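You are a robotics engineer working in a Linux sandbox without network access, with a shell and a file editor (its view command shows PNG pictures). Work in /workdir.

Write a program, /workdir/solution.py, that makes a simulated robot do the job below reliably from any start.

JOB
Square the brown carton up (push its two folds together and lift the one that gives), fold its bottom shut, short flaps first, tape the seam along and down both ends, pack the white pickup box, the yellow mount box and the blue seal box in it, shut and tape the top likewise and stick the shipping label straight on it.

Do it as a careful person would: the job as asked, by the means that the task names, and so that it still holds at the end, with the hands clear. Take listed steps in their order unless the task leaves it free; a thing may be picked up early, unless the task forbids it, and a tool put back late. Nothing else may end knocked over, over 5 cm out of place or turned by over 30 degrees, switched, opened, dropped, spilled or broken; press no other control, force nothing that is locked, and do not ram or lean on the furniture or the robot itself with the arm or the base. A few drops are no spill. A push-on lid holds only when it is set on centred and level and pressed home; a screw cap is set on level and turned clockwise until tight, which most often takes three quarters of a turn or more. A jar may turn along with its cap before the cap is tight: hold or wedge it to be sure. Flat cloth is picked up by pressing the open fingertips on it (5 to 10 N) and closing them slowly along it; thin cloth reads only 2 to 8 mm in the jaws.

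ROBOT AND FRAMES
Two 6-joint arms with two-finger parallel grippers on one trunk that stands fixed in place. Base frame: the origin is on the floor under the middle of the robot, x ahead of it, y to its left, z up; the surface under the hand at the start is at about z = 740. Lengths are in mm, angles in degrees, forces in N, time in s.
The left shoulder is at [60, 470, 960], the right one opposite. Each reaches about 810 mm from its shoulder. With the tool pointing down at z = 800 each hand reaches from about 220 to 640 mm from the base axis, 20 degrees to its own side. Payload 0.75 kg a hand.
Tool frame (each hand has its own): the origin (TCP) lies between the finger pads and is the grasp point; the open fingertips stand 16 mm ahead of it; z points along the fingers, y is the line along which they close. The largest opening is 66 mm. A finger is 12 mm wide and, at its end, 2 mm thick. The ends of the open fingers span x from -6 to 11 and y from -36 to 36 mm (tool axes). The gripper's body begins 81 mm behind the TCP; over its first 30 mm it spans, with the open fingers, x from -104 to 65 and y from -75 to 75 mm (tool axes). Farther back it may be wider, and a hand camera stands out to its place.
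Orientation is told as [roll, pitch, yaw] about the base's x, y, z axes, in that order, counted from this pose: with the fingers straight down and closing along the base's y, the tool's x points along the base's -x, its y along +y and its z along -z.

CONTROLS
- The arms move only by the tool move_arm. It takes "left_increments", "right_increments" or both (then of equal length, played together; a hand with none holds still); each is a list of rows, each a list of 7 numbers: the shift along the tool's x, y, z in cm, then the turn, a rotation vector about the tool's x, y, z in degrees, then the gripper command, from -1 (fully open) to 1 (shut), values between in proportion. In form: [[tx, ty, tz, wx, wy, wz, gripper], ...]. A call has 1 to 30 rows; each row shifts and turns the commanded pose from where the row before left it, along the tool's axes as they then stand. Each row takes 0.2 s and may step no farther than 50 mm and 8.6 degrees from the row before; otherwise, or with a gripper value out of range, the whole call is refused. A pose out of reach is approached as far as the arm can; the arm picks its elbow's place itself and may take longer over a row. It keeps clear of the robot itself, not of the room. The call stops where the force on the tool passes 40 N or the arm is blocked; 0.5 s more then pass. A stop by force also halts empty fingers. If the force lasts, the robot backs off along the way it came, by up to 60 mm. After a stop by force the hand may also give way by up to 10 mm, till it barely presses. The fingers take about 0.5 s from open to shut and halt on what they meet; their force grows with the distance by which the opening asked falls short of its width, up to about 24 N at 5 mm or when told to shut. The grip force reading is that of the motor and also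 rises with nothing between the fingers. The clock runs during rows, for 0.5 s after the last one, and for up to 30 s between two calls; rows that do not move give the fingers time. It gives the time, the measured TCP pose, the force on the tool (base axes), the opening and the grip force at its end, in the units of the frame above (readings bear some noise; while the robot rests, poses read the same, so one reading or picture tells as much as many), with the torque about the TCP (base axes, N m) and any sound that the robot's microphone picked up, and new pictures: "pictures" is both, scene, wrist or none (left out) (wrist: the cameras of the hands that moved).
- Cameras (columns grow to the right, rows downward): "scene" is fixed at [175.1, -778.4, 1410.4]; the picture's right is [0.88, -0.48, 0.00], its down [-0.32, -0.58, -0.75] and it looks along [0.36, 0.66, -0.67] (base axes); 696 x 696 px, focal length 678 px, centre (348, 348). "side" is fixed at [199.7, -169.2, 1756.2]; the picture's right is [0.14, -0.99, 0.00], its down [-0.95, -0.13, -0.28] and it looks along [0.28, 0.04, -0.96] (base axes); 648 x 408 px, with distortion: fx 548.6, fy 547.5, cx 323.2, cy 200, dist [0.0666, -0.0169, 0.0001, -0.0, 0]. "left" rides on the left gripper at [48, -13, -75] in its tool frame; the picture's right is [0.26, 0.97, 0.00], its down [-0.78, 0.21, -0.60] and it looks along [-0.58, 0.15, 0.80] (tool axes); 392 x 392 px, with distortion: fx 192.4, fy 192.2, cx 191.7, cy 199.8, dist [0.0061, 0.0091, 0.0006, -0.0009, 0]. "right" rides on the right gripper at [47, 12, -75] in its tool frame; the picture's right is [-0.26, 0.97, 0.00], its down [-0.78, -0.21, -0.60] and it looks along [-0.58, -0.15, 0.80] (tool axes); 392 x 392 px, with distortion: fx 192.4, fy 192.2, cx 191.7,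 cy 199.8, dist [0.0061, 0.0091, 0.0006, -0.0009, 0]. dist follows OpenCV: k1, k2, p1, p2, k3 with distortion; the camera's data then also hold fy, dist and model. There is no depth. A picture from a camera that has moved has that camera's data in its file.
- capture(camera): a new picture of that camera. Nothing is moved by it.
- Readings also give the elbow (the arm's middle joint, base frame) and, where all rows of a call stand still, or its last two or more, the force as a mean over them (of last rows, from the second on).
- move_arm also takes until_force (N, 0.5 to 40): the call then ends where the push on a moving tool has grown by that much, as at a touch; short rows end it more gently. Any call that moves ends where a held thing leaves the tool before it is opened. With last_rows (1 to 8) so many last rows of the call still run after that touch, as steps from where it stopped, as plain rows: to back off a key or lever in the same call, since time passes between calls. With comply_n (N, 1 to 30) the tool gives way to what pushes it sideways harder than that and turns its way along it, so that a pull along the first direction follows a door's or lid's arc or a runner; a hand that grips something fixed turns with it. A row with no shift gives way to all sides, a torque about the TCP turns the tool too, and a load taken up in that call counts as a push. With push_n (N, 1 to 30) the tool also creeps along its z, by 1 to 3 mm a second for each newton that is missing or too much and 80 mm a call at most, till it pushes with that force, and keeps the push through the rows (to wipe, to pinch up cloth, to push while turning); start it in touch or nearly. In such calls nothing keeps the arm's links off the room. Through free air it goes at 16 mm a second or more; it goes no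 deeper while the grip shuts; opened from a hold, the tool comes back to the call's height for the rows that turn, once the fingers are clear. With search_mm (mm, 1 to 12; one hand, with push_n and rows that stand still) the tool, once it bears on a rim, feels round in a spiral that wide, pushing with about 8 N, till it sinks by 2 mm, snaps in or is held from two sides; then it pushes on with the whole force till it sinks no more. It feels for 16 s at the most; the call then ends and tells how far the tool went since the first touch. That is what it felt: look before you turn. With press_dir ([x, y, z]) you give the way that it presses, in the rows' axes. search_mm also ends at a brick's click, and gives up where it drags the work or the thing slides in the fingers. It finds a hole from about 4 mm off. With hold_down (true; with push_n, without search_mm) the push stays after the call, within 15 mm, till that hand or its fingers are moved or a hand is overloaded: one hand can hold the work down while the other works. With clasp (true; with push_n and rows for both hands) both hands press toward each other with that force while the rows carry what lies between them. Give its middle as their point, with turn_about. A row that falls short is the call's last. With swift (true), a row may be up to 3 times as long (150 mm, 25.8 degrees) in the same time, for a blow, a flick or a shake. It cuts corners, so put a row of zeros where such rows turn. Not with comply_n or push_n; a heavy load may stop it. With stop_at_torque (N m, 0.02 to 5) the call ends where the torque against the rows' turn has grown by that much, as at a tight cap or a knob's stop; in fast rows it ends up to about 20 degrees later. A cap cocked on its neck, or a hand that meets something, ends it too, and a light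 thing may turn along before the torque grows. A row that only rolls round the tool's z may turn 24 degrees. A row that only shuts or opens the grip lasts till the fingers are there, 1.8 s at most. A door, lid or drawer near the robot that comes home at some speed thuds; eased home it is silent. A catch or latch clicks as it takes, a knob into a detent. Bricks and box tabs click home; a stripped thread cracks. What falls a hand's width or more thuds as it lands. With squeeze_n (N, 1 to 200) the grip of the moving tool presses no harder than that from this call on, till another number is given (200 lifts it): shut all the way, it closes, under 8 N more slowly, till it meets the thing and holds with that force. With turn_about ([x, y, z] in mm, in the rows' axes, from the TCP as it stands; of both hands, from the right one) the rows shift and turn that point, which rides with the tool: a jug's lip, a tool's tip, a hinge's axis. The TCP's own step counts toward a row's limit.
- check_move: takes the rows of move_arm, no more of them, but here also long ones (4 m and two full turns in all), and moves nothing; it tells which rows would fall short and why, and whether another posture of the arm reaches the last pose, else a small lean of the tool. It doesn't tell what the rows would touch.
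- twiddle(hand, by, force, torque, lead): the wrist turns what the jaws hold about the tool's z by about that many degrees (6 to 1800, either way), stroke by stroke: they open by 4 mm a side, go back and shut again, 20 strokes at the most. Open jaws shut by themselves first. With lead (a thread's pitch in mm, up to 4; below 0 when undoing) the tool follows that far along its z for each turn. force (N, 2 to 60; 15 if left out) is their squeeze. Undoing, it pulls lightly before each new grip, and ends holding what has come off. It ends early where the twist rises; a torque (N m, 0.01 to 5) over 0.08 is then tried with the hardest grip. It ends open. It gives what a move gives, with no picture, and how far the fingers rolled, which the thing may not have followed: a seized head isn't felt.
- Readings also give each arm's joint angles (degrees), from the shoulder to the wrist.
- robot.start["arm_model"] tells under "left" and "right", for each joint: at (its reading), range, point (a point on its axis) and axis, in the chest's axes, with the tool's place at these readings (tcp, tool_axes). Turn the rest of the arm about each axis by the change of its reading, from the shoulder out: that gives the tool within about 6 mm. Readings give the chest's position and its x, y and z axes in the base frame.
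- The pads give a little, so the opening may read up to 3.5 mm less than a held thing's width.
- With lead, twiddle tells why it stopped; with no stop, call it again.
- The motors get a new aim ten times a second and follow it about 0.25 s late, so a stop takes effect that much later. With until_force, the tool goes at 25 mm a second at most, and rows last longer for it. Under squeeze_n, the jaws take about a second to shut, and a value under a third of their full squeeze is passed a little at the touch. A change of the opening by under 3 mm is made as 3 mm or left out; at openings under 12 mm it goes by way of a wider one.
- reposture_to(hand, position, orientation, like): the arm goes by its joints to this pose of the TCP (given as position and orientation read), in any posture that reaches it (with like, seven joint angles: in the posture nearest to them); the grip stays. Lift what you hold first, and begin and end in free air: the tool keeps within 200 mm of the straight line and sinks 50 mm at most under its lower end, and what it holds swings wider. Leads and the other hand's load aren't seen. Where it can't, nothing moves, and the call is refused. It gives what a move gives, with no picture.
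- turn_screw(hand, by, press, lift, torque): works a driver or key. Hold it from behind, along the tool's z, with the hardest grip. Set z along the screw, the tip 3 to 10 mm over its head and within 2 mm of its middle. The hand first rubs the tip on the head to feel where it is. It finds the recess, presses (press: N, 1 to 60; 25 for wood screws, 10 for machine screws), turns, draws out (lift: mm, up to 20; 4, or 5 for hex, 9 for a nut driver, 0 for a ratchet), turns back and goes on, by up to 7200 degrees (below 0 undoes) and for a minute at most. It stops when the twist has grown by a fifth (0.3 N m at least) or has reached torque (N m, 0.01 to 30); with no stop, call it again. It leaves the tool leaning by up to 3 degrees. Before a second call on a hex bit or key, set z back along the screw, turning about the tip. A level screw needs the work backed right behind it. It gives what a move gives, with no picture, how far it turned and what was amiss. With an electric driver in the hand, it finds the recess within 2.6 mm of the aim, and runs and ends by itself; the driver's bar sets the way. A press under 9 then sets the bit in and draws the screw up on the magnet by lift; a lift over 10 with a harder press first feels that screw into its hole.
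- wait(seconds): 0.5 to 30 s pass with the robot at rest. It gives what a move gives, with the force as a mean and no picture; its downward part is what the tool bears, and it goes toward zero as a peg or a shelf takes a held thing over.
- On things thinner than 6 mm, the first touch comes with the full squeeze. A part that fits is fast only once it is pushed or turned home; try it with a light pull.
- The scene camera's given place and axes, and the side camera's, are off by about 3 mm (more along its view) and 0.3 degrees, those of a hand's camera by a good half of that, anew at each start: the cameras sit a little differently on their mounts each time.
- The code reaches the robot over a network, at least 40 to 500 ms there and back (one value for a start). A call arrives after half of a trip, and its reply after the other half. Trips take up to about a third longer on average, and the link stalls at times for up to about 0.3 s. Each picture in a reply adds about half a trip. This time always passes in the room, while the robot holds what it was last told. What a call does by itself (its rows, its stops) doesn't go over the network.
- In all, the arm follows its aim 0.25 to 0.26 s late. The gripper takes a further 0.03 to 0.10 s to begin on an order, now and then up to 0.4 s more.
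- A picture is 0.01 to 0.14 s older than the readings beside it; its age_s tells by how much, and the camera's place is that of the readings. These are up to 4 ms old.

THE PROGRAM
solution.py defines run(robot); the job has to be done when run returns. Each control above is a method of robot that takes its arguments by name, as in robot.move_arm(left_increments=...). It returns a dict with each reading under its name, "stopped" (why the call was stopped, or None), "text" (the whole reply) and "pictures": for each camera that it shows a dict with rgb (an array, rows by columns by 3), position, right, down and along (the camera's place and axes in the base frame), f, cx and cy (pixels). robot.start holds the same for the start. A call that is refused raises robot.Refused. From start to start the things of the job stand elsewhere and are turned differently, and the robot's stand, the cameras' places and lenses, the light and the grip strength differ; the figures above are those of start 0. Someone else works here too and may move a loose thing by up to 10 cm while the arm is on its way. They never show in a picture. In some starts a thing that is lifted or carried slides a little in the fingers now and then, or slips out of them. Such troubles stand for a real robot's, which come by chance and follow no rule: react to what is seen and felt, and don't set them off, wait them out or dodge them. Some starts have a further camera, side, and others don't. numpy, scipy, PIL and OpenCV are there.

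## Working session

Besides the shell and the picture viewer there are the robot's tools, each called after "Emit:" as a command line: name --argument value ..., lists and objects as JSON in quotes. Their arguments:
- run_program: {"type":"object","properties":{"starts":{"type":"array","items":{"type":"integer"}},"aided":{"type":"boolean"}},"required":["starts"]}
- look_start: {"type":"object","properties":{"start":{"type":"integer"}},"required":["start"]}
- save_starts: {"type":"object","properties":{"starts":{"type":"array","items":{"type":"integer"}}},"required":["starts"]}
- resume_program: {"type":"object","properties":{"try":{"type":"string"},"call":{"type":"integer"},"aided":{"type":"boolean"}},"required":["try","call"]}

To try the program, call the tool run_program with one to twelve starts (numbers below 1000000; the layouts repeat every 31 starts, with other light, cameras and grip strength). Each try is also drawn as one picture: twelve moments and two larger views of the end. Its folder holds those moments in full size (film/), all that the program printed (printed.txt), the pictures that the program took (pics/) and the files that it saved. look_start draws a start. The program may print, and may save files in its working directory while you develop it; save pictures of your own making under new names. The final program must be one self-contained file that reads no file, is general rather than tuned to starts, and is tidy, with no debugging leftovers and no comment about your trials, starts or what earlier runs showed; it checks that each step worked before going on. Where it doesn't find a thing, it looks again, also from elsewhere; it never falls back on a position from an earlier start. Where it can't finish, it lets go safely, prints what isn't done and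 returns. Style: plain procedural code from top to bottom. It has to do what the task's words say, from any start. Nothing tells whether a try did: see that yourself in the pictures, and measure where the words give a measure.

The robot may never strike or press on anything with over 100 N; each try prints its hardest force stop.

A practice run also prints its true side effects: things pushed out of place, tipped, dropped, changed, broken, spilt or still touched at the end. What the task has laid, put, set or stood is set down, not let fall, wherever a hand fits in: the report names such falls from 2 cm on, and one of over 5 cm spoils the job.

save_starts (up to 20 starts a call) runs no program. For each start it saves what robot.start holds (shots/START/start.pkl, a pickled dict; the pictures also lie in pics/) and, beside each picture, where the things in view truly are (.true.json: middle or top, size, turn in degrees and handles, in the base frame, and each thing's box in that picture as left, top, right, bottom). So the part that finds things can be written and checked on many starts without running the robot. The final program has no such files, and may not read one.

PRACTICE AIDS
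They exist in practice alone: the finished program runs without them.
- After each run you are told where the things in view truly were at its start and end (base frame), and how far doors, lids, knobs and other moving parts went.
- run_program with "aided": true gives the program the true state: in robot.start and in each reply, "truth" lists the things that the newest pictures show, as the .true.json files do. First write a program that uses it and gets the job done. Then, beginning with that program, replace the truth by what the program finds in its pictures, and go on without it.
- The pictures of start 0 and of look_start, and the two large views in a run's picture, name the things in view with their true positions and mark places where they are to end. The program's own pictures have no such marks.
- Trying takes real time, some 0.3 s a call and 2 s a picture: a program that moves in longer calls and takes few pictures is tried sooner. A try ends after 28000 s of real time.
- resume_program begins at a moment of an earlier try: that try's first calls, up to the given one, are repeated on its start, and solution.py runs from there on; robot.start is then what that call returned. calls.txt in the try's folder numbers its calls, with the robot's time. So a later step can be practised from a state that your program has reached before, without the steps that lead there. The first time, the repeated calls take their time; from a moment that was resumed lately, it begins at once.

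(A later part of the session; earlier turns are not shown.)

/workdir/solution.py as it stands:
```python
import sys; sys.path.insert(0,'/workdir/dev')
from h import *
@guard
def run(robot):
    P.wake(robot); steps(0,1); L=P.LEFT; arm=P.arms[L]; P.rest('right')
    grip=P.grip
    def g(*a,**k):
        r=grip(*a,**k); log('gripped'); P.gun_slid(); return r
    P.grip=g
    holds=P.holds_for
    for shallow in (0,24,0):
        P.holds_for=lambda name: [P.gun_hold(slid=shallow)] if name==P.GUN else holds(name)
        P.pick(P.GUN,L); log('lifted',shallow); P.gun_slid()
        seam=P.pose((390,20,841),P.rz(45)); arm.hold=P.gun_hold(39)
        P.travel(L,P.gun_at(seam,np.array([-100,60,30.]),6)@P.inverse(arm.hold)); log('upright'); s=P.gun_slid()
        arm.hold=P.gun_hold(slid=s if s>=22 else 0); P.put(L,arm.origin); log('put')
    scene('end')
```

```bash
cd /workdir; cat dev/h.py | head -80; cat /tmp/t1.py; grep -n "FINGER_SHADE\|GUN_RED\|def gun_hold" -A2 dev/prog.py | head -80
```

```text
# dev harness: taps the robot, logs, keeps views and truth, checkpoints
import os; os.environ['OMP_NUM_THREADS']=os.environ['OPENBLAS_NUM_THREADS']='1'
import sys,os,pickle,time,traceback,copy,glob,numpy as np,cv2
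cv2.setNumThreads(1)
sys.path.insert(0,'/workdir/dev')
import prog as P, lay
from scipy.spatial.transform import Rotation as Rot
np.set_printoptions(suppress=True,precision=0,linewidth=250)
D=dict(calls=0,truth={},first={},views=[],log=[],clock=0.,tag='',last={},scene=set())
def fmt(x):
    if isinstance(x,(float,np.floating)): return '%.2f'%x if abs(x)<1.5 else '%.0f'%x
    if isinstance(x,(np.ndarray,tuple,list)): return '['+' '.join('%.0f'%v if not isinstance(v,str) else v for v in np.ravel(x))+']'
    return str(x)
def log(*a):
    with open('log.txt','a') as f: f.write('%d %.0f '%(D['calls'],D['clock'])+' '.join(map(fmt,a))+'\n')
def _say(t):
    tb=sys.exc_info()[2]; log('SAY',t,str([(x.name,x.lineno) for x in traceback.extract_tb(tb) if x.name!='g'][1:]) if tb else '')
    if tb: scene('trouble')
P.say=_say
class Tap:
    def __init__(s,r): s.r=r; s.start=r.start; s.Refused=r.Refused; s.see(r.start)
    def see(s,r):
        D['clock']=r.get('clock',D['clock'])
        if r.get('truth') and (r.get('pictures') or not D['last']):
            D['last']={t['name']:t for t in r['truth']}; D['truth'].update(D['last'])
            if D['tag'] in('','find_things'):
                for k,t in D['last'].items(): D['first'].setdefault(k,t)
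    def __getattr__(s,n):
        def f(**k):
            r=getattr(s.r,n)(**k); D['calls']+=1; s.see(r)
            D['log'].append((D['calls'],n,D['tag'],{a:b for a,b in r.items() if a not in('pictures','text','truth')},{s:a.sent.copy() for s,a in P.arms.items()}))
            if r.get('stopped'): log('STOP',r['stopped'][:100])
            if r.get('heard') and 'rip' not in str(r['heard']): log('heard',str(r['heard'])[:60])
            return r
        return f
def true_carton(t=None):
    t=t or D['last']; X,Y,Z=np.eye(3); th=next((t['brown carton %s wall'%n]['now'] for n in('left','right') if 'brown carton %s wall'%n in t),87)
    e=np.array([P.cos(th),0,P.sin(th)]); n=np.array([-e[2],0,e[0]]); A=[];B=[]
    for k,m in {'front':-75*e-1.75*Z,'back':75*e+1.75*Z,'left':-110*X+1.75*n,'right':110*X-1.75*n}.items():
        w=t.get('brown carton' if k=='front' else f'brown carton {k} wall')
        if w: A.append(m); B.append(w['centre'])
        for end,s in(('bottom',-1),('top',1)):
            w=t.get(f'brown carton {k} {end} flap')
            if w and 'pivot' in w: A.append(m+s*Y*P.HINGE[k]); B.append(w['pivot'])
    if len(A)<3: return None,th
    A=np.array(A);B=np.array(B,float); R=Rot.align_vectors(B-B.mean(0),A-A.mean(0))[0].as_matrix(); return P.pose(B.mean(0)-R@A.mean(0),R),th
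def carton_text():
    K,th=true_carton(); t=D['last']
    return 'true '+(fmt(P.place_of(K))+' z%.0f'%K[2,3] if K is not None else '')+' sk%.0f '%th+' '.join(n[13]+n.split()[3][0].upper()+'%.0f'%v['now'] for n,v in sorted(t.items(),key=lambda x:x[0].split()[::-1]) if 'flap' in n and 'now' in v and abs(v['now'])>1.5)
def scene(tag=''):
    p=P.world.robot.capture(camera='scene')['pictures']['scene']; cv2.imwrite('s%04d_%s.jpg'%(D['calls'],tag.replace(' ','_')),p['rgb'][...,::-1]); log('scene',tag,carton_text())
def note(*a):
    if a[0]=='way' and a[1]>=1: return
    x=()
    if a[0]==P.CARTON: x=(carton_text(),)
    elif a[0] in lay.NAMES:
        F=lay.frame(D['truth'],a[0])
        if F is not None:
            e=a[1]-P.place_of(F); e[2]=P.wrap(e[2],360 if a[0]==P.GUN else 90 if 'blue' in a[0] else 180); x=('err',e)
    log(*a,*x)
    if a[0] in D['scene']: scene(a[0])
P.note=note
_snap=P.snapshot
def snapshot(side,*a,**k):
    v=_snap(side,*a,**k); w=P.SimpleNamespace(**{k:x for k,x in vars(v).items() if k not in('colour','red','green','blue','hidden')})
    w.truth=D['last']; w.tag=D['tag']; w.call=D['calls']; w.hold=getattr(P.arms[side],'hold',None); w.carton=copy.deepcopy(P.things.get(P.CARTON)); D['views'].append(w); return v
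P.snapshot=snapshot
def state(): return dict(arms=P.arms,things=P.things,mounting=P.mounting,world={k:v for k,v in vars(P.world).items() if k!='robot'},calls=D['calls'],truth=D['truth'],first=D['first'])
def wrapf(name):
    f=getattr(P,name)
    def g(*a,**k):
        old,D['tag']=D['tag'],name; log('>>',name,*[x for x in a if isinstance(x,str)]); pickle.dump(state(),open('ck%d.pkl'%D['calls'],'wb'))
        try: return f(*a,**k)
        finally: D['tag']=old
    setattr(P,name,g); P.STEPS[:]=[(s[0],g if s[1] is f else s[1],*s[2:]) for s in P.STEPS]
for n in 'find_things make_room pick put drag push_folds_together overbend stand_up swing fold_short_flaps start_back_flap shut_long_flaps run_tape tip_over spread_long_flaps pack stick_label put_gun_back free_hands search tape_is_whole hold_shut_carton peel_label lay_label lies_inside move_away slide_free'.split():
    if hasattr(P,n): wrapf(n)
def restore(robot,run,call):
    d=pickle.load(open(glob.glob(f'/workdir/runs/{run}*')[0]+f'/ck{call}.pkl','rb'))
    P.arms.update(d['arms']); P.things.update(d['things']); P.mounting.update(d['mounting']); vars(P.world).update(doubtful=[],packing=None,flaws=[],label='on its feeder'); vars(P.world).update(d['world']); P.world.robot=robot
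import sys; sys.path.insert(0,'/workdir/dev')
import prog as P, numpy as np, cv2, json, time
im=cv2.imread('/workdir/runs/110_start274/m_left.png')[...,::-1].copy()
j=json.load(open('/workdir/runs/110_start274/pics/851_left.json'))
from scipy.spatial.transform import Rotation as Rot
T=P.pose([270.7,-105.8,983.4],Rot.from_euler('xyz',[-7.9,-52.3,-41.4],degrees=True).as_matrix()@P.DOWN)
lens=P.inverse(T)@P.camera_in(j)
for s in P.SIDES: P.arms[s]=P.SimpleNamespace(lens=lens,mount=lens,offset=np.zeros(6),read=P.REST)
v=P.SimpleNamespace(side='left',read=P.REST,rgb=im,focal=np.array([192.4,192.2]),centre=np.array([191.2,199.3]),opening=21.7,other=(P.REST,66))
P.snapshot=lambda s:P.develop(v); P.note=print; t=time.time(); print(P.gun_slid(),time.time()-t)
finger = P.FINGER_SHADE + P.Y * (21.7/ 2 + 1); m=P.paint(v,lens,[finger,finger*(1,-1,1)])
o=im[...,::-1].copy(); cv2.drawContours(o,cv2.findContours(m,cv2.RETR_LIST,cv2.CHAIN_APPROX_NONE)[0],-1,(0,255,0),1)
cv2.imwrite('/tmp/a.png',np.hstack([o,np.repeat((P.red(v)>.5)[...,None],3,2).astype(np.uint8)*255]))
690:GUN_RED = disc((37, 7.5), 37.8, 52.5, 53.5) + [cuboid((-151, -31.5, 15), (-21.5, -9, 42))]
691-GUN_WEIGHT, GUN_MIDDLE = 4.2, np.array([25, -5, 29])
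692-ROLLER, ROLLER_RADIUS = np.array([141.5, -50.5, 29]), 12.0
--
704:FINGER_SHADE = np.array([(x, y, z) for z, xs, thickness in FINGER_SECTIONS for x in xs for y in (-1, thickness)], float)
705-
706-
--
757:    finger = FINGER_SHADE + Y * view.opening / 2
758-    hidden |= paint(view, arms[view.side].lens, [finger, finger * (1, -1, 1)])
759-    view.hidden = cv2.dilate(hidden | (view.rgb.max(2) == 0).astype(np.uint8), np.ones((9, 9), np.uint8))
--
951:         GUN: (red, 48, gun_stencil, [GUN_RED], range(-180, 180, 4)),
952-         **{name: box_look(name, tint) for name, tint in zip(BOXES, (white, yellow, blue))}}
953-
--
1184:def gun_hold(droop=40, slid=0):
1185-    """The gun's frame in the tool's; it is gripped at a slant, and can pivot between the pads."""
1186-    return pose(orientation=ry(-droop) @ np.diag([1.0, -1, -1])) @ pose(-GUN_GRIP - slid * Z)
--
1920:    finger = FINGER_SHADE + Y * (view.opening / 2 + 1)
1921-    seen, tinted = paint(view, lens, [finger, finger * (1, -1, 1)]) == 0, red(view) > 0.5
1922-
--
1924:        shape = paint(view, lens, corners(placed(gun_hold(*hold), GUN_RED))) > 0
1925-        return (shape & tinted & seen).sum() / ((shape | tinted) & seen).sum()
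1926-
```

Emit:
run_program --starts '[274,218,230,245,262,280]' --aided true

```text
start 274: the program ran to its end; ended at 394 s after 186 calls; force stops 0; side effects: none; picture: runs/111_start274/film.png
truly, at the start (base frame, mm): white pickup box middle [380.0, -408.0, 757.0], turned 44.0 degrees; brown carton inside top [414.0, 39.0, 818.0], turned -90.0 degrees; yellow mount box middle [368.0, 284.0, 760.0], turned -10.0 degrees; blue seal box middle [388.0, 191.0, 755.0], turned 168.0 degrees; shipping label middle [490.0, -350.0, 815.0], turned -90.0 degrees; brown carton back bottom flap middle [370.0, -111.0, 751.0], turned to 0.0 degrees (shut 90.0, open 0.0); brown carton right bottom flap middle [374.0, -146.0, 744.0], turned to -0.0 degrees (shut 90.0, open 0.0); brown carton back wall middle [459.0, -111.0, 751.0], turned to 178.0 degrees (shut 90.0, open 0.0); brown carton left bottom flap middle [374.0, 74.0, 748.0], turned to 0.0 degrees (shut 90.0, open 0.0); brown carton right wall middle [458.0, -146.0, 744.0], turned to 2.0 degrees (shut 90.0, open 0.0); brown carton front bottom flap middle [370.0, 39.0, 742.0], turned to 0.0 degrees (shut 90.0, open 0.0); brown carton left wall middle [459.0, 74.0, 748.0], turned to 2.0 degrees (shut 90.0, open 0.0); brown carton back top flap middle [547.0, -111.0, 751.0], turned to 0.0 degrees (shut 90.0, open 0.0); brown carton right top flap middle [543.0, -146.0, 744.0], turned to -0.0 degrees (shut 90.0, open 0.0); brown carton left top flap middle [544.0, 74.0, 748.0], turned to 0.0 degrees (shut 90.0, open 0.0); red tape gun middle [524.0, 331.0, 769.0], turned -80.0 degrees
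truly, at the end (base frame, mm): white pickup box middle [380.0, -408.0, 757.0], turned 44.0 degrees; brown carton inside top [414.0, 39.0, 818.0], turned -90.0 degrees; yellow mount box middle [368.0, 284.0, 760.0], turned -10.0 degrees; blue seal box middle [388.0, 191.0, 755.0], turned 168.0 degrees; shipping label middle [490.0, -350.0, 815.0], turned -90.0 degrees; red tape gun middle [528.0, 326.0, 769.0], turned -80.0 degrees; brown carton left wall middle [459.0, 74.0, 748.0], turned to 2.0 degrees (shut 90.0, open 0.0); brown carton left top flap middle [544.0, 74.0, 748.0], turned to 0.0 degrees (shut 90.0, open 0.0); brown carton left bottom flap middle [374.0, 74.0, 748.0], turned to 0.0 degrees (shut 90.0, open 0.0); brown carton front top flap middle [548.0, 39.0, 742.0], turned to 0.0 degrees (shut 90.0, open 0.0); brown carton front bottom flap middle [370.0, 39.0, 742.0], turned to 0.0 degrees (shut 90.0, open 0.0); label feeder middle [516.0, -350.0, 777.0], turned -90.0 degrees
truly, parts that move: brown carton back bottom flap turns from 90 (shut) to 0 (open) degrees: 0 at the start, 0 to 0 on the way, 0 at the end; brown carton right bottom flap turns from 90 (shut) to 0 (open) degrees: -0 at the start, -0 to -0 on the way, -0 at the end; brown carton back wall turns from 90 (shut) to 0 (open) degrees: 178 at the start, 178 to 178 on the way, 178 at the end; brown carton left bottom flap turns from 90 (shut) to 0 (open) degrees: 0 at the start, 0 to 0 on the way, 0 at the end; brown carton right wall turns from 90 (shut) to 0 (open) degrees: 2 at the start, 2 to 2 on the way, 2 at the end; brown carton front bottom flap turns from 90 (shut) to 0 (open) degrees: 0 at the start, 0 to 0 on the way, 0 at the end; brown carton left wall turns from 90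 (shut) to 0 (open) degrees: 2 at the start, 2 to 2 on the way, 2 at the end; brown carton back top flap turns from 90 (shut) to 0 (open) degrees: 0 at the start, 0 to 0 on the way, 0 at the end

start 218: the program ran to its end; ended at 245 s after 140 calls; force stops 0; side effects: none; picture: runs/111_start218/film.png
truly, at the start (base frame, mm): brown carton middle [434.0, -104.0, 742.0], turned -70.0 degrees; white pickup box middle [380.0, -488.0, 757.0], turned -118.0 degrees; brown carton inside top [392.0, -119.0, 818.0], turned -70.0 degrees; yellow mount box middle [325.0, 210.0, 760.0], turned 48.0 degrees; blue seal box middle [310.0, 308.0, 755.0], turned -84.0 degrees; shipping label middle [520.0, -428.0, 815.0], turned -123.0 degrees; brown carton back bottom flap middle [401.0, -275.0, 751.0], turned to 0.0 degrees (shut 90.0, open 0.0); brown carton right bottom flap middle [416.0, -306.0, 744.0], turned to -0.0 degrees (shut 90.0, open 0.0); brown carton back wall middle [484.0, -245.0, 751.0], turned to 178.0 degrees (shut 90.0, open 0.0); brown carton left wall middle [422.0, -71.0, 748.0], turned to 2.0 degrees (shut 90.0, open 0.0); label feeder middle [541.0, -442.0, 777.0], turned -123.0 degrees; brown carton left bottom flap middle [342.0, -99.0, 748.0], turned to 0.0 degrees (shut 90.0, open 0.0); brown carton front bottom flap middle [350.0, -134.0, 742.0], turned to 0.0 degrees (shut 90.0, open 0.0); brown carton back top flap middle [568.0, -215.0, 751.0], turned to 0.0 degrees (shut 90.0, open 0.0); brown carton left top flap middle [502.0, -42.0, 748.0], turned to 0.0 degrees (shut 90.0, open 0.0); red tape gun middle [475.0, 234.0, 769.0], turned -98.0 degrees
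truly, at the end (base frame, mm): white pickup box middle [380.0, -488.0, 757.0], turned -118.0 degrees; brown carton inside top [392.0, -119.0, 818.0], turned -70.0 degrees; yellow mount box middle [325.0, 210.0, 760.0], turned 48.0 degrees; blue seal box middle [310.0, 308.0, 755.0], turned -84.0 degrees; shipping label middle [520.0, -428.0, 815.0], turned -123.0 degrees; red tape gun middle [459.0, 238.0, 769.0], turned -91.0 degrees; brown carton left top flap middle [502.0, -42.0, 748.0], turned to 0.0 degrees (shut 90.0, open 0.0); brown carton left wall middle [422.0, -71.0, 748.0], turned to 2.0 degrees (shut 90.0, open 0.0); brown carton front top flap middle [517.0, -74.0, 742.0], turned to 0.0 degrees (shut 90.0, open 0.0); brown carton left bottom flap middle [342.0, -99.0, 748.0], turned to 0.0 degrees (shut 90.0, open 0.0); brown carton front bottom flap middle [350.0, -134.0, 742.0], turned to 0.0 degrees (shut 90.0, open 0.0); label feeder middle [541.0, -442.0, 777.0], turned -123.0 degrees
truly, parts that move: brown carton back bottom flap turns from 90 (shut) to 0 (open) degrees: 0 at the start, 0 to 0 on the way, 0 at the end; brown carton right bottom flap turns from 90 (shut) to 0 (open) degrees: -0 at the start, -0 to -0 on the way, -0 at the end; brown carton back wall turns from 90 (shut) to 0 (open) degrees: 178 at the start, 178 to 178 on the way, 178 at the end; brown carton left wall turns from 90 (shut) to 0 (open) degrees: 2 at the start, 2 to 2 on the way, 2 at the end; brown carton left bottom flap turns from 90 (shut) to 0 (open) degrees: 0 at the start, 0 to 0 on the way, 0 at the end; brown carton front bottom flap turns from 90 (shut) to 0 (open) degrees: 0 at the start, 0 to 0 on the way, 0 at the end; brown carton back top flap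 turns from 90 (shut) to 0 (open) degrees: 0 at the start, 0 to 0 on the way, 0 at the end; brown carton left top flap turns from 90 (shut) to 0 (open) degrees: 0 at the start, 0 to 0 on the way, 0 at the end

start 230: the program ran to its end; ended at 329 s after 184 calls; force stops 0; side effects: none; picture: runs/111_start230/film.png
truly, at the start (base frame, mm): brown carton middle [394.0, -102.0, 742.0], turned -60.0 degrees; white pickup box middle [357.0, -459.0, 757.0], turned -115.0 degrees; brown carton inside top [355.0, -124.0, 818.0], turned -60.0 degrees; yellow mount box middle [320.0, 206.0, 760.0], turned -63.0 degrees; blue seal box middle [336.0, 86.0, 755.0], turned -145.0 degrees; shipping label middle [480.0, -476.0, 815.0], turned -60.0 degrees; brown carton back bottom flap middle [391.0, -276.0, 751.0], turned to 0.0 degrees (shut 90.0, open 0.0); label feeder middle [502.0, -463.0, 777.0], turned -60.0 degrees; brown carton back wall middle [468.0, -232.0, 751.0], turned to 178.0 degrees (shut 90.0, open 0.0); brown carton left wall middle [377.0, -72.0, 748.0], turned to 2.0 degrees (shut 90.0, open 0.0); brown carton left top flap middle [450.0, -30.0, 748.0], turned to 0.0 degrees (shut 90.0, open 0.0); brown carton left bottom flap middle [303.0, -113.0, 748.0], turned to 0.0 degrees (shut 90.0, open 0.0); brown carton back top flap middle [545.0, -189.0, 751.0], turned to 0.0 degrees (shut 90.0, open 0.0); brown carton front top flap middle [471.0, -58.0, 742.0], turned to 0.0 degrees (shut 90.0, open 0.0); brown carton front bottom flap middle [317.0, -146.0, 742.0], turned to 0.0 degrees (shut 90.0, open 0.0); red tape gun middle [485.0, 249.0, 769.0], turned -103.0 degrees
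truly, at the end (base frame, mm): brown carton middle [394.0, -102.0, 742.0], turned -60.0 degrees; white pickup box middle [357.0, -459.0, 757.0], turned -115.0 degrees; brown carton inside top [355.0, -124.0, 818.0], turned -60.0 degrees; yellow mount box middle [320.0, 206.0, 760.0], turned -63.0 degrees; blue seal box middle [336.0, 86.0, 755.0], turned -145.0 degrees; shipping label middle [480.0, -476.0, 815.0], turned -60.0 degrees; red tape gun middle [489.0, 247.0, 769.0], turned -105.0 degrees; brown carton left top flap middle [450.0, -30.0, 748.0], turned to 0.0 degrees (shut 90.0, open 0.0); brown carton front top flap middle [471.0, -58.0, 742.0], turned to 0.0 degrees (shut 90.0, open 0.0); brown carton left wall middle [377.0, -72.0, 748.0], turned to 2.0 degrees (shut 90.0, open 0.0); label feeder middle [502.0, -463.0, 777.0], turned -60.0 degrees
truly, parts that move: brown carton back bottom flap turns from 90 (shut) to 0 (open) degrees: 0 at the start, 0 to 0 on the way, 0 at the end; brown carton back wall turns from 90 (shut) to 0 (open) degrees: 178 at the start, 178 to 178 on the way, 178 at the end; brown carton left wall turns from 90 (shut) to 0 (open) degrees: 2 at the start, 2 to 2 on the way, 2 at the end; brown carton left top flap turns from 90 (shut) to 0 (open) degrees: 0 at the start, 0 to 0 on the way, 0 at the end; brown carton left bottom flap turns from 90 (shut) to 0 (open) degrees: 0 at the start, 0 to 0 on the way, 0 at the end; brown carton back top flap turns from 90 (shut) to 0 (open) degrees: 0 at the start, 0 to 0 on the way, 0 at the end; brown carton front top flap turns from 90 (shut) to 0 (open) degrees: 0 at the start, 0 to 0 on the way, 0 at the end; brown carton front bottom flap turns from 90 (shut) to 0 (open)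 degrees: 0 at the start, 0 to 0 on the way, 0 at the end

start 245: the program ran to its end; ended at 349 s after 181 calls; force stops 0; side effects: none; picture: runs/111_start245/film.png
truly, at the start (base frame, mm): brown carton middle [410.0, -148.0, 742.0], turned -85.0 degrees; white pickup box middle [392.0, -447.0, 757.0], turned 177.0 degrees; brown carton inside top [365.0, -152.0, 818.0], turned -85.0 degrees; yellow mount box middle [300.0, 214.0, 760.0], turned 137.0 degrees; blue seal box middle [281.0, 71.0, 755.0], turned -1.0 degrees; shipping label middle [532.0, -512.0, 815.0], turned -111.0 degrees; brown carton back wall middle [423.0, -297.0, 751.0], turned to 178.0 degrees (shut 90.0, open 0.0); brown carton right wall middle [426.0, -332.0, 744.0], turned to 2.0 degrees (shut 90.0, open 0.0); brown carton back bottom flap middle [334.0, -305.0, 751.0], turned to 0.0 degrees (shut 90.0, open 0.0); brown carton right bottom flap middle [341.0, -339.0, 744.0], turned to -0.0 degrees (shut 90.0, open 0.0); brown carton left bottom flap middle [322.0, -120.0, 748.0], turned to 0.0 degrees (shut 90.0, open 0.0); brown carton back top flap middle [511.0, -289.0, 751.0], turned to 0.0 degrees (shut 90.0, open 0.0); brown carton right top flap middle [510.0, -325.0, 744.0], turned to -0.0 degrees (shut 90.0, open 0.0); brown carton left wall middle [407.0, -113.0, 748.0], turned to 2.0 degrees (shut 90.0, open 0.0); brown carton front bottom flap middle [321.0, -155.0, 742.0], turned to 0.0 degrees (shut 90.0, open 0.0); red tape gun middle [469.0, 198.0, 769.0], turned -72.0 degrees
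truly, at the end (base frame, mm): white pickup box middle [392.0, -447.0, 757.0], turned 177.0 degrees; brown carton inside top [365.0, -152.0, 818.0], turned -85.0 degrees; yellow mount box middle [300.0, 214.0, 760.0], turned 137.0 degrees; blue seal box middle [281.0, 71.0, 755.0], turned -1.0 degrees; shipping label middle [532.0, -512.0, 815.0], turned -111.0 degrees; red tape gun middle [486.0, 183.0, 769.0], turned -74.0 degrees; brown carton left top flap middle [491.0, -106.0, 748.0], turned to 0.0 degrees (shut 90.0, open 0.0); brown carton left wall middle [407.0, -113.0, 748.0], turned to 2.0 degrees (shut 90.0, open 0.0); brown carton left bottom flap middle [322.0, -120.0, 748.0], turned to 0.0 degrees (shut 90.0, open 0.0); brown carton front top flap middle [498.0, -140.0, 742.0], turned to 0.0 degrees (shut 90.0, open 0.0); brown carton front bottom flap middle [321.0, -155.0, 742.0], turned to 0.0 degrees (shut 90.0, open 0.0); brown carton right bottom flap middle [341.0, -339.0, 744.0], turned to -0.0 degrees (shut 90.0, open 0.0)
truly, parts that move: brown carton back wall turns from 90 (shut) to 0 (open) degrees: 178 at the start, 178 to 178 on the way, 178 at the end; brown carton right wall turns from 90 (shut) to 0 (open) degrees: 2 at the start, 2 to 2 on the way, 2 at the end; brown carton back bottom flap turns from 90 (shut) to 0 (open) degrees: 0 at the start, 0 to 0 on the way, 0 at the end; brown carton right bottom flap turns from 90 (shut) to 0 (open) degrees: -0 at the start, -0 to -0 on the way, -0 at the end; brown carton left bottom flap turns from 90 (shut) to 0 (open) degrees: 0 at the start, 0 to 0 on the way, 0 at the end; brown carton back top flap turns from 90 (shut) to 0 (open) degrees: 0 at the start, 0 to 0 on the way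, 0 at the end; brown carton right top flap turns from 90 (shut) to 0 (open) degrees: -0 at the start, -0 to -0 on the way, -0 at the end; brown carton left wall turns from 90 (shut) to 0 (open) degrees: 2 at the start, 2 to 2 on the way, 2 at the end

start 262: the program ran to its end; ended at 286 s after 156 calls; force stops 0; side effects: none; picture: runs/111_start262/film.png
truly, at the start (base frame, mm): brown carton middle [404.0, -140.0, 742.0], turned -81.0 degrees; white pickup box middle [309.0, -471.0, 757.0], turned 161.0 degrees; brown carton inside top [360.0, -147.0, 818.0], turned -81.0 degrees; yellow mount box middle [356.0, 219.0, 760.0], turned 136.0 degrees; blue seal box middle [317.0, 65.0, 755.0], turned 16.0 degrees; shipping label middle [482.0, -496.0, 815.0], turned -120.0 degrees; brown carton left wall middle [398.0, -105.0, 748.0], turned to 2.0 degrees (shut 90.0, open 0.0); brown carton left bottom flap middle [314.0, -118.0, 748.0], turned to 0.0 degrees (shut 90.0, open 0.0); brown carton left top flap middle [482.0, -92.0, 748.0], turned to 0.0 degrees (shut 90.0, open 0.0); brown carton front bottom flap middle [316.0, -154.0, 742.0], turned to 0.0 degrees (shut 90.0, open 0.0); brown carton front top flap middle [492.0, -126.0, 742.0], turned to 0.0 degrees (shut 90.0, open 0.0); red tape gun middle [503.0, 197.0, 769.0], turned -82.0 degrees; brown carton back bottom flap middle [339.0, -302.0, 751.0], turned to 0.0 degrees (shut 90.0, open 0.0); brown carton right bottom flap middle [349.0, -336.0, 744.0], turned to -0.0 degrees (shut 90.0, open 0.0); brown carton back wall middle [427.0, -288.0, 751.0], turned to 178.0 degrees (shut 90.0, open 0.0); brown carton right wall middle [433.0, -323.0, 744.0], turned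 to 2.0 degrees (shut 90.0, open 0.0)
truly, at the end (base frame, mm): white pickup box middle [309.0, -471.0, 757.0], turned 161.0 degrees; brown carton inside top [360.0, -147.0, 818.0], turned -81.0 degrees; yellow mount box middle [356.0, 219.0, 760.0], turned 136.0 degrees; blue seal box middle [317.0, 65.0, 755.0], turned 16.0 degrees; shipping label middle [482.0, -496.0, 815.0], turned -120.0 degrees; red tape gun middle [518.0, 230.0, 769.0], turned -114.0 degrees; brown carton left top flap middle [482.0, -92.0, 748.0], turned to 0.0 degrees (shut 90.0, open 0.0); brown carton left wall middle [398.0, -105.0, 748.0], turned to 2.0 degrees (shut 90.0, open 0.0); brown carton front top flap middle [492.0, -126.0, 742.0], turned to 0.0 degrees (shut 90.0, open 0.0); brown carton left bottom flap middle [314.0, -118.0, 748.0], turned to 0.0 degrees (shut 90.0, open 0.0); label feeder middle [505.0, -509.0, 777.0], turned -120.0 degrees; brown carton right bottom flap middle [349.0, -336.0, 744.0], turned to -0.0 degrees (shut 90.0, open 0.0); brown carton front bottom flap middle [316.0, -154.0, 742.0], turned to 0.0 degrees (shut 90.0, open 0.0); brown carton back bottom flap middle [339.0, -302.0, 751.0], turned to 0.0 degrees (shut 90.0, open 0.0)
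truly, parts that move: brown carton left wall turns from 90 (shut) to 0 (open) degrees: 2 at the start, 2 to 2 on the way, 2 at the end; brown carton left bottom flap turns from 90 (shut) to 0 (open) degrees: 0 at the start, 0 to 0 on the way, 0 at the end; brown carton left top flap turns from 90 (shut) to 0 (open) degrees: 0 at the start, 0 to 0 on the way, 0 at the end; brown carton front bottom flap turns from 90 (shut) to 0 (open) degrees: 0 at the start, 0 to 0 on the way, 0 at the end; brown carton front top flap turns from 90 (shut) to 0 (open) degrees: 0 at the start, 0 to 0 on the way, 0 at the end; brown carton back bottom flap turns from 90 (shut) to 0 (open) degrees: 0 at the start, 0 to 0 on the way, 0 at the end; brown carton right bottom flap turns from 90 (shut) to 0 (open) degrees: -0 at the start, -0 to -0 on the way, -0 at the end; brown carton back wall turns from 90 (shut) to 0 (open) degrees: 178 at the start, 178 to 178 on the way, 178 at the end

start 280: the program ran to its end; ended at 314 s after 183 calls; force stops 0; side effects: none; picture: runs/111_start280/film.png
truly, at the start (base frame, mm): brown carton middle [434.0, -104.0, 742.0], turned -70.0 degrees; white pickup box middle [380.0, -488.0, 757.0], turned -118.0 degrees; brown carton inside top [392.0, -119.0, 818.0], turned -70.0 degrees; yellow mount box middle [325.0, 210.0, 760.0], turned 48.0 degrees; blue seal box middle [310.0, 308.0, 755.0], turned -84.0 degrees; shipping label middle [520.0, -428.0, 815.0], turned -123.0 degrees; brown carton left wall middle [422.0, -71.0, 748.0], turned to 2.0 degrees (shut 90.0, open 0.0); brown carton left bottom flap middle [342.0, -99.0, 748.0], turned to 0.0 degrees (shut 90.0, open 0.0); brown carton left top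 flap middle [502.0, -42.0, 748.0], turned to 0.0 degrees (shut 90.0, open 0.0); red tape gun middle [475.0, 234.0, 769.0], turned -98.0 degrees; brown carton front bottom flap middle [350.0, -134.0, 742.0], turned to 0.0 degrees (shut 90.0, open 0.0); brown carton front top flap middle [517.0, -74.0, 742.0], turned to 0.0 degrees (shut 90.0, open 0.0); brown carton back bottom flap middle [401.0, -275.0, 751.0], turned to 0.0 degrees (shut 90.0, open 0.0); brown carton right bottom flap middle [416.0, -306.0, 744.0], turned to -0.0 degrees (shut 90.0, open 0.0); brown carton back wall middle [484.0, -245.0, 751.0], turned to 178.0 degrees (shut 90.0, open 0.0); brown carton right wall middle [496.0, -278.0, 744.0], turned to 2.0 degrees (shut 90.0, open 0.0)
truly, at the end (base frame, mm): white pickup box middle [380.0, -488.0, 757.0], turned -118.0 degrees; brown carton inside top [392.0, -119.0, 818.0], turned -70.0 degrees; yellow mount box middle [325.0, 210.0, 760.0], turned 48.0 degrees; blue seal box middle [310.0, 308.0, 755.0], turned -84.0 degrees; shipping label middle [520.0, -428.0, 815.0], turned -123.0 degrees; red tape gun middle [480.0, 229.0, 769.0], turned -99.0 degrees; brown carton left top flap middle [502.0, -42.0, 748.0], turned to 0.0 degrees (shut 90.0, open 0.0); brown carton left wall middle [422.0, -71.0, 748.0], turned to 2.0 degrees (shut 90.0, open 0.0); brown carton front top flap middle [517.0, -74.0, 742.0], turned to 0.0 degrees (shut 90.0, open 0.0); brown carton left bottom flap middle [342.0, -99.0, 748.0], turned to 0.0 degrees (shut 90.0, open 0.0); brown carton front bottom flap middle [350.0, -134.0, 742.0], turned to 0.0 degrees (shut 90.0, open 0.0); label feeder middle [541.0, -442.0, 777.0], turned -123.0 degrees
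truly, parts that move: brown carton left wall turns from 90 (shut) to 0 (open) degrees: 2 at the start, 2 to 2 on the way, 2 at the end; brown carton left bottom flap turns from 90 (shut) to 0 (open) degrees: 0 at the start, 0 to 0 on the way, 0 at the end; brown carton left top flap turns from 90 (shut) to 0 (open) degrees: 0 at the start, 0 to 0 on the way, 0 at the end; brown carton front bottom flap turns from 90 (shut) to 0 (open) degrees: 0 at the start, 0 to 0 on the way, 0 at the end; brown carton front top flap turns from 90 (shut) to 0 (open) degrees: 0 at the start, 0 to 0 on the way, 0 at the end; brown carton back bottom flap turns from 90 (shut) to 0 (open) degrees: 0 at the start, 0 to 0 on the way, 0 at the end; brown carton right bottom flap turns from 90 (shut) to 0 (open) degrees: -0 at the start, -0 to -0 on the way, -0 at the end; brown carton back wall turns from 90 (shut) to 0 (open) degrees: 178 at the start, 178 to 178 on the way, 178 at the end
```

```bash
cd /workdir; cp bak/final_108.py solution.py; dev/l 111 'hold|gripped|lifted|upright|put|ERROR|STOP|SAY' | cut -c1-200; ls runs/111_start274 | head -40
```

```text
== 111_start218
109 195 gripped
110 195 hold 32 -3 0.78
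111 197 lifted 0
112 197 hold 50 -3 0.88
115 208 upright
116 208 hold 50 -3 0.85
116 208 >> put left
125 225 put
137 242 gripped
138 242 hold 28 9 0.68
139 245 STOP stopped in row 7 (left hand): the held thing left the tool; the commanded pose is now the measured o
139 245 ERROR [('run', 13), ('pick', 1291), ('move', 387), ('check_grips', 297)] Dropped('the tape gun slipped out of the left hand')
== 111_start230
110 200 gripped
111 200 hold 42 0 0.91
112 202 lifted 0
113 202 hold 42 0 0.91
116 213 upright
117 213 hold 32 3 0.85
117 213 >> put left
126 231 put
140 250 gripped
141 250 hold 40 24 0.92
142 253 lifted 24
143 253 hold 44 24 0.81
145 262 upright
146 262 hold 48 24 0.89
146 262 >> put left
155 280 put
166 296 gripped
167 296 hold 36 0 0.91
168 299 lifted 0
169 299 hold 36 0 0.91
172 309 upright
173 309 hold 30 3 0.83
173 309 >> put left
183 329 put
== 111_start245
109 220 gripped
110 220 hold 30 -3 0.82
111 223 lifted 0
112 223 hold 34 -3 0.83
114 230 upright
115 230 hold 40 3 0.91
115 230 >> put left
124 249 put
137 270 gripped
138 270 hold 36 27 0.73
139 273 lifted 24
140 273 hold 64 15 0.75
142 281 upright
143 281 hold 60 21 0.91
143 281 >> put left
153 301 put
166 322 gripped
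167 322 hold 28 -3 0.83
168 325 lifted 0
169 325 hold 34 -3 0.84
171 333 upright
172 333 hold 42 -3 0.86
172 333 >> put left
180 349 put
== 111_start262
114 210 gripped
115 210 hold 36 0 0.83
116 212 lifted 0
117 212 hold 48 -3 0.79
120 223 upright
121 223 hold 48 -3 0.88
121 223 >> put left
130 240 put
144 260 gripped
145 260 hold 40 33 0.72
146 263 lifted 24
147 263 hold 56 30 0.92
150 274 upright
151 274 hold 36 33 0.83
151 274 >> put left
155 286 STOP stopped in row 3 (left hand): the held thing left the tool; the commanded pose is now the measured o
155 286 ERROR [('run', 16), ('put', 1329), ('go', 454), ('move', 387), ('check_grips', 297)] Dropped('the tape gun slipped out of the left hand')
== 111_start274
109 239 gripped
110 239 hold 30 3 0.85
111 242 lifted 0
112 242 hold 32 3 0.84
115 254 upright
116 254 hold 26 6 0.87
116 254 >> put left
125 276 put
140 299 gripped
141 299 hold 38 30 0.84
142 302 lifted 24
143 302 hold 38 30 0.83
146 315 upright
147 315 hold 36 24 0.83
147 315 >> put left
156 336 put
170 359 gripped
171 359 hold 32 3 0.84
172 362 lifted 0
173 362 hold 32 3 0.83
176 373 upright
177 373 hold 24 6 0.88
177 373 >> put left
185 393 put
== 111_start280
109 191 gripped
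110 191 hold 38 0 0.89
111 193 lifted 0
112 193 hold 38 0 0.90
115 203 upright
116 203 hold 38 0 0.89
116 203 >> put left
125 221 put
138 238 gripped
139 238 hold 40 21 0.75
140 241 lifted 24
141 241 hold 60 15 0.95
144 250 upright
145 250 hold 66 15 0.92
145 250 >> put left
154 268 put
167 286 gripped
168 286 hold 34 0 0.91
169 288 lifted 0
170 288 hold 36 0 0.90
173 298 upright
174 298 hold 36 0 0.89
174 298 >> put left
182 314 put
calls.txt
ck0.pkl
ck116.pkl
ck125.pkl
ck147.pkl
ck156.pkl
ck177.pkl
ck98.pkl
data.pkl
film
film.png
log.txt
pics
printed.txt
s0186_end.jpg
solution.py
```

```bash
cd /workdir; cat runs/110_start274/solution.py | head -40; sed -n 1184,1400p dev/prog.py
```

```text
import numpy as np, cv2
def run(robot):
    s=robot.start
    for k in('clock','left_position','left_orientation','left_force','left_torque','left_opening','left_gripper_force','right_position','right_force','stopped','heard'): print(k,s.get(k))
    for cam in('scene','left','right'):
        r=robot.capture(camera=cam); cv2.imwrite(f'm_{cam}.png',r['pictures'][cam]['rgb'][...,::-1])
        for t in r['truth']:
            if t['name'] in('red tape gun','brown carton') : print(cam,{k:v for k,v in t.items() if k not in('box',)})
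def gun_hold(droop=40, slid=0):
    """The gun's frame in the tool's; it is gripped at a slant, and can pivot between the pads."""
    return pose(orientation=ry(-droop) @ np.diag([1.0, -1, -1])) @ pose(-GUN_GRIP - slid * Z)


def holds_for(name):
    """The ways to hold a thing, each as its frame in the tool's frame."""
    if name == GUN:
        return [gun_hold()]
    length, width, height = BOXES[name]
    hold = pose((TIP[0] + (length - width) / 8, 0, TIP[2] - GRIP_DEPTH + height), DOWN)
    return [hold @ pose(orientation=rz(turn)) for turn in range(0, 360, 90 if length == width else 180)]


def grasp_room(name, side, frame, hold):
    tool = frame @ inverse(hold)
    return room_for([{side: tool}, {side: shifted(tool, 45 * Z)}], [name, "table"])


def over(side, tool, height):
    return eased(side, shifted(tool, height * Z))


def slide_free(name, side):
    """Presses on a box that stands too close to something to be gripped, and drags it away."""
    frame, goal, (length, _, height) = things[name].frame, free_place(name, []), BOXES[name]
    if goal is None:
        raise Trouble(f"there is no free place for the {name}")
    shift = goal[:3, 3] - frame[:3, 3]

    def room(tool):
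        return room_for([{side: shifted(tool, step)} for step in (45 * Z, 0 * Z, shift / 2, shift)], [name, "table"])

    jaws([side], 22)
    slants = [(0, 0), *((14, towards) for towards in range(0, 360, 90))]
    tools = [frame @ leaning(np.array([along * length, 0, height]), tilt, towards, towards + roll)
             for along, (tilt, towards), roll in product((0, -0.22, 0.22), slants, (90, 270, 0, 180))]
    tool = max(tools, key=lambda tool: min(room(tool), 8))
    if room(tool) < 1:
        raise Trouble(f"the {side} hand cannot get at the {name}")
    travel(side, over(side, tool, 70))
    go({side: shifted(tool, 12 * Z)}, step=12)
    move({side: pushing(side, tool, -6 * Z)}, step=6)
    aim = shift
    for _ in range(2):
        move({side: pushing(side, shifted(tool, aim), 3 * unit(shift) - 6 * Z)}, step=6)
        slid = (tool_now(side) - tool)[:3, 3] * (1, 1, 0)
        aim = aim + np.clip(shift - slid, -20, 20)
    things[name].frame = shifted(frame, slid)
    move({side: shifted(tool_now(side), 15 * Z)}, {side: over(side, tool_now(side), 70)}, step=10)
    jaws([side], OPEN)


def handle_zones():
    """The room that the open fingers need at the handle of the lying gun."""
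    frame = things[GUN].frame
    return [] if frame is None else [cuboid((-25, -42, -30), (30, 42, 25), frame @ inverse(gun_hold()))]


def clear_handle(side):
    """Moves any box that a finger would come down on at the gun's handle, and tells how wide the fingers may open."""
    opening = OPEN
    for name in BOXES:
        if things[name].frame is not None and gap_of(name, handle_zones()) < 30:
            inspect(name, side)
            if gap_of(name, handle_zones()) < 0:
                if free_place(name, work_zones()) is None:
                    opening = 40
                else:
                    move_away(name, side, work_zones())
    return opening


def pick(name, side, later=lambda hold: 999):
    """Takes a thing up; later(hold) tells how much room that hold leaves where the thing is to go."""
    thing, arm, last_place = things[name], arms[side], np.zeros(2)
    width = GUN_HANDLE if name == GUN else BOXES[name][1]
    jaws([side], OPEN)
    for _ in range(6):
        inspect(name, side)
        opening = clear_handle(side) if name == GUN else OPEN
        hold = max(holds_for(name), key=lambda hold: min(grasp_room(name, side, thing.frame, hold), later(hold)))
        if name in BOXES and grasp_room(name, side, thing.frame, hold) < 3:
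            slide_free(name, side)
            continue
        tool = thing.frame @ inverse(hold)
        travel(side, over(side, tool, 70))
        go({side: shifted(tool, (45 if name == GUN else 32) * Z)}, step=15)
        middle = thing.frame[:2, 3]
        frame = locate(name, [snapshot(side)], (middle - 200, middle + 200), 0.45)
        # Glare can hide it from here; then it is enough that it has stayed where it was at the last approach.
        if frame is None and norm(middle - last_place) < 8:
            frame = thing.frame
        last_place = middle
        if frame is not None and norm(frame[:2, 3] - middle) < 10:
            grasps = [frame @ inverse(other) for other in holds_for(name)]
            tool = min(grasps, key=lambda grasp: apart(grasp, tool, 1, 1))
            if opening < OPEN:
                jaws([side], opening)
            go({side: shifted(tool, 25 * Z)}, step=10)
            lower(side, tool)
            if tool_now(side)[2, 3] < tool[2, 3] + 7:
                if grip([side], width, 200 if name == GUN else 10):
                    arm.held, arm.hold, arm.origin = name, hold, tool @ hold
                    arm.load, thing.frame = apply(hold, wire(thing.solids, 15)), None
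                    if name == GUN and world.home_of_gun is None:
                        world.home_of_gun = arm.origin
                    move({side: over(side, tool, 60)}, step=10)
                    return
                jaws([side], OPEN)
        move({side: over(side, tool, 70)}, step=20)
    raise Trouble(f"the {name} could not be gripped")


def lower(side, tool):
    """Takes the hand straight to a pose near by, with the allowance for sag that its aim has now."""
    move({side: shifted(tool, tool_aimed(side)[:3, 3] - tool_now(side)[:3, 3])}, step=7)


def carry(name, side, use, later=lambda hold: 999):
    """Takes a thing up, unless it is in the hand, and uses it; where it slips out, takes it up again."""
    for tries_left in (2, 1, 0):
        try:
            if arms[side].held is None:
                pick(name, side, later)
            return use()
        except Dropped as why:
            if not tries_left:
                raise
            say(f"Taking it up again: {why}.")
            withdraw([side], 50 * Z)


def let_go(side, opening=OPEN):
    arm = arms[side]
    things[arm.held].frame = on_table(*place_of(tool_now(side) @ arm.hold))
    arm.held = arm.load = None
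    jaws([side], opening)


def put(side, frame):
    """Sets the held thing down on the table."""
    arm = arms[side]
    tool = frame @ inverse(arm.hold)
    travel(side, over(side, tool, 100))
    go({side: shifted(tool, (60 if arm.held == GUN else 20) * Z)}, step=15)
    move({side: tool}, step=8)
    if tool_now(side)[2, 3] > tool[2, 3] + 3:
        lower(side, shifted(tool, -2 * Z))
    let_go(side)
    move({side: shifted(tool, 35 * Z)}, {side: over(side, tool, 80)}, step=15)


def free_place(name, zones):
    """The nearest place for a thing that is on the table, out of the zones, and where a hand can get at it."""
    thing, side, solids = things[name], mover_of(name), obstacles([name, "table"])
    zones = zones if name == GUN else zones + handle_zones()
    x, y, yaw = place_of(thing.frame)
    outline_of_thing, choice = wire(thing.solids, 25), []
    turns = range(-45, 46, 15) if name == GUN else (0, 45, 90, 135)
    for spot in product(range(270, 660, 20), range(-640, 641, 20), yaw + np.array(turns)):
        if 230 < norm(spot[:2] - SHOULDER[side][:2]) < 530 and inside_table(spot) > 45:
            choice.append((norm(np.subtract(spot, (x, y, yaw))), spot))
    for room, (_, spot) in product((28, 12), sorted(choice)):
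        frame = on_table(*spot)
        points = apply(frame, outline_of_thing)
        if (gap(points, solids) > room and gap(points, zones) > room - 10
                and min(map(inside_table, footprint(frame, thing.solids))) > 10
                and max(grasp_room(name, side, frame, hold) for hold in holds_for(name)) > room / 2):
            return frame
    return None


def mover_of(name):
    return LEFT if name == GUN else side_of(things[name].frame[:2, 3] + (0, 100))


def in_the_way(zones):
    return [name for name in (GUN, *BOXES) if gap_of(name, zones) < 0]


def gap_of(name, zones):
    return gap(apply(things[name].frame, wire(things[name].solids, 15)), zones)


def move_away(name, side, zones):
    frame = free_place(name, zones)
    if frame is None:
        raise Trouble(f"there is no free place for the {name}")
    carry(name, side, lambda: put(side, frame), lambda hold: grasp_room(name, side, frame, hold))


def clear(zones):
    """Moves the boxes and the gun that are in the zones out of them."""
    for name in in_the_way(zones):
        rest(OTHER[mover_of(name)])
        move_away(name, mover_of(name), zones)


# ---------------------------------------------------------------- erecting the carton

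ACROSS = -90.0  # the carton's yaw when its long walls face the robot


def carton_views():
    carton, views = things[CARTON], []
    middle = carton.frame[:3, 3]
    for side in sorted(SIDES, key=lambda side: -np.abs(joints_aimed(side) - REST).max()):
        tilt = 15 if carton.skew < 15 else 45
        views.append(look_at(side, middle, tilt, bearing(middle - SHOULDER[side]), 290, -10))
        rest(side)
    return views


def overlap(views, state):
    """The share of the carton's picture in that state, and of the brown round it, that is both; glare is left out."""
    both = either = 0
```

```bash
cd /workdir; sed -n '/^def free_hands/,$p' dev/prog.py; sed -n 80,140p dev/h.py; sed -n 778,796p runs/108_start274/calls.txt | cut -c1-160
```

```text
def free_hands():
    """Takes the push off both hands, lets go of card, backs them off and puts back what they hold."""
    if CARTON in things:
        world.doubtful = [solid for state in things[CARTON].others for solid in solids_of(state)]
    for side, arm in arms.items():
        with suppress(Trouble):
            move({side: tool_now(side)}, step=10)
            if arm.held is None and arm.opening > arm.jaws + 1.5:
                jaws([side], arm.opening + 30)
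    for side, arm in arms.items():
        for shift in (40 * (Z if arm.held else -tool_aimed(side)[:3, 2]), 60 * Z, 60 * Z, 60 * Z):
            if clearance(side, [joints_now(side)], obstacles()) < (80 if arm.held else 25):
                with suppress(Trouble):
                    withdraw([side], shift)
    for side in sorted(SIDES, key=lambda side: arms[side].held is not None):
        arm = arms[side]
        if arm.held:
            arm.hold = gun_hold() if arm.held == GUN else arm.hold
            put(side, arm.origin)
        rest(side)


def accomplish(what, step):
    """Does a step; where it goes wrong, frees the hands, sees what has become of the carton and goes on from there."""
    for attempt in range(4):
        try:
            if attempt:
                free_hands()
                if CARTON in things:
                    measure_carton(in_doubt=True)
            step()
            return True
        except (Trouble, ValueError, cv2.error) as why:
            say(f"Could not {what}: {why}.")
    return False


def run(robot):
    wake(robot)
    for number, (what, step) in enumerate(STEPS):
        if not accomplish(what, step):
            with suppress(Trouble):
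                free_hands()
            say("Not done: " + ", ".join(what for what, _ in STEPS[number:]) + ".")
            break
    else:
        say("The carton is packed, taped and labelled.")
    for flaw in world.flaws:
        say(f"Not as it should be: {flaw}.")
    P.arms.update(d['arms']); P.things.update(d['things']); P.mounting.update(d['mounting']); vars(P.world).update(doubtful=[],packing=None,flaws=[],label='on its feeder'); vars(P.world).update(d['world']); P.world.robot=robot
    for a in P.arms.values(): vars(a).setdefault('least',-1)
    if P.CARTON in P.things: vars(P.things[P.CARTON]).setdefault('others',[])
    D.update(calls=call,truth=d['truth'],first=d['first'],tag='resumed')
def steps(a,b=None):
    for s in P.STEPS[a:b]:
        if not P.accomplish(*s): log('GAVE UP',s[0]); return
def guard(f):
    def run(robot):
        t=time.time(); r=Tap(robot)
        try: f(r)
        except Exception as e:
            tb=traceback.extract_tb(sys.exc_info()[2]); log('ERROR',str([(x.name,x.lineno) for x in tb[1:] if x.name!='g']),repr(e))
            try: scene('error')
            except Exception: pass
        log('end, real %.0f s, cpu %.0f'%(time.time()-t,time.process_time())); pickle.dump(dict(state(),views=D['views'],log=D['log']),open('data.pkl','wb'))
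    return run
def true_roller():
    """true roller place, lean and roll in the seam's frame (aided, takes a scene picture)"""
    r=P.world.robot.capture(camera='scene'); t={x['name']:x for x in r['truth']}; g=t.get('red tape gun')
    if not g: return ('unseen',)
    K=true_carton(t)[0]; S=P.seam_frame() ; c,h=P.apply(P.inverse(S),[g['centre'],g['handles'][0]])
    G=(P.inverse(S)@P.tool_now('left')@P.arms['left'].hold)[:3,:3]; C,H=np.array([0,0,29.]),np.array([-93,-20,29.])
    zt=P.unit(G[:,2]*(1,1,0))*P.sin(g['tilt'])+P.Z*P.cos(g['tilt'])
    R=Rot.align_vectors([P.unit(h-c),zt],[P.unit(H-C),P.Z],[5,1])[0].as_matrix()
    return 'TRUE',c+R@(P.ROLLER-C),'l%.0f'%P.bearing((-R[2,0],-R[0,0])),'tilt',g['tilt'],'o%.1f'%P.arms['left'].opening,'K',(P.apply(P.inverse(S),K[:3,3])[:2] if K is not None else '')
def watch_roller():
    def n(*a):
        if a[0]=='roller': log('r',a[2],a[4][:9],*true_roller())
        else: note(*a)
    P.note=n
778 1767.8 s move_arm
779 1768.9 s reposture_to
780 1771.2 s move_arm
781 1774.8 s move_arm
782 1776.0 s move_arm
783 1779.2 s move_arm
784 1782.1 s move_arm
785 1784.2 s move_arm
786 1785.4 s move_arm
787 1787.3 s move_arm
788 1788.8 s move_arm
789 1790.3 s move_arm
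790 1792.1 s move_arm
791 1793.5 s move_arm
792 1794.5 s move_arm
793 1795.9 s move_arm
794 1797.0 s move_arm
795 1798.4 s move_arm
796 1799.7 s move_arm
```

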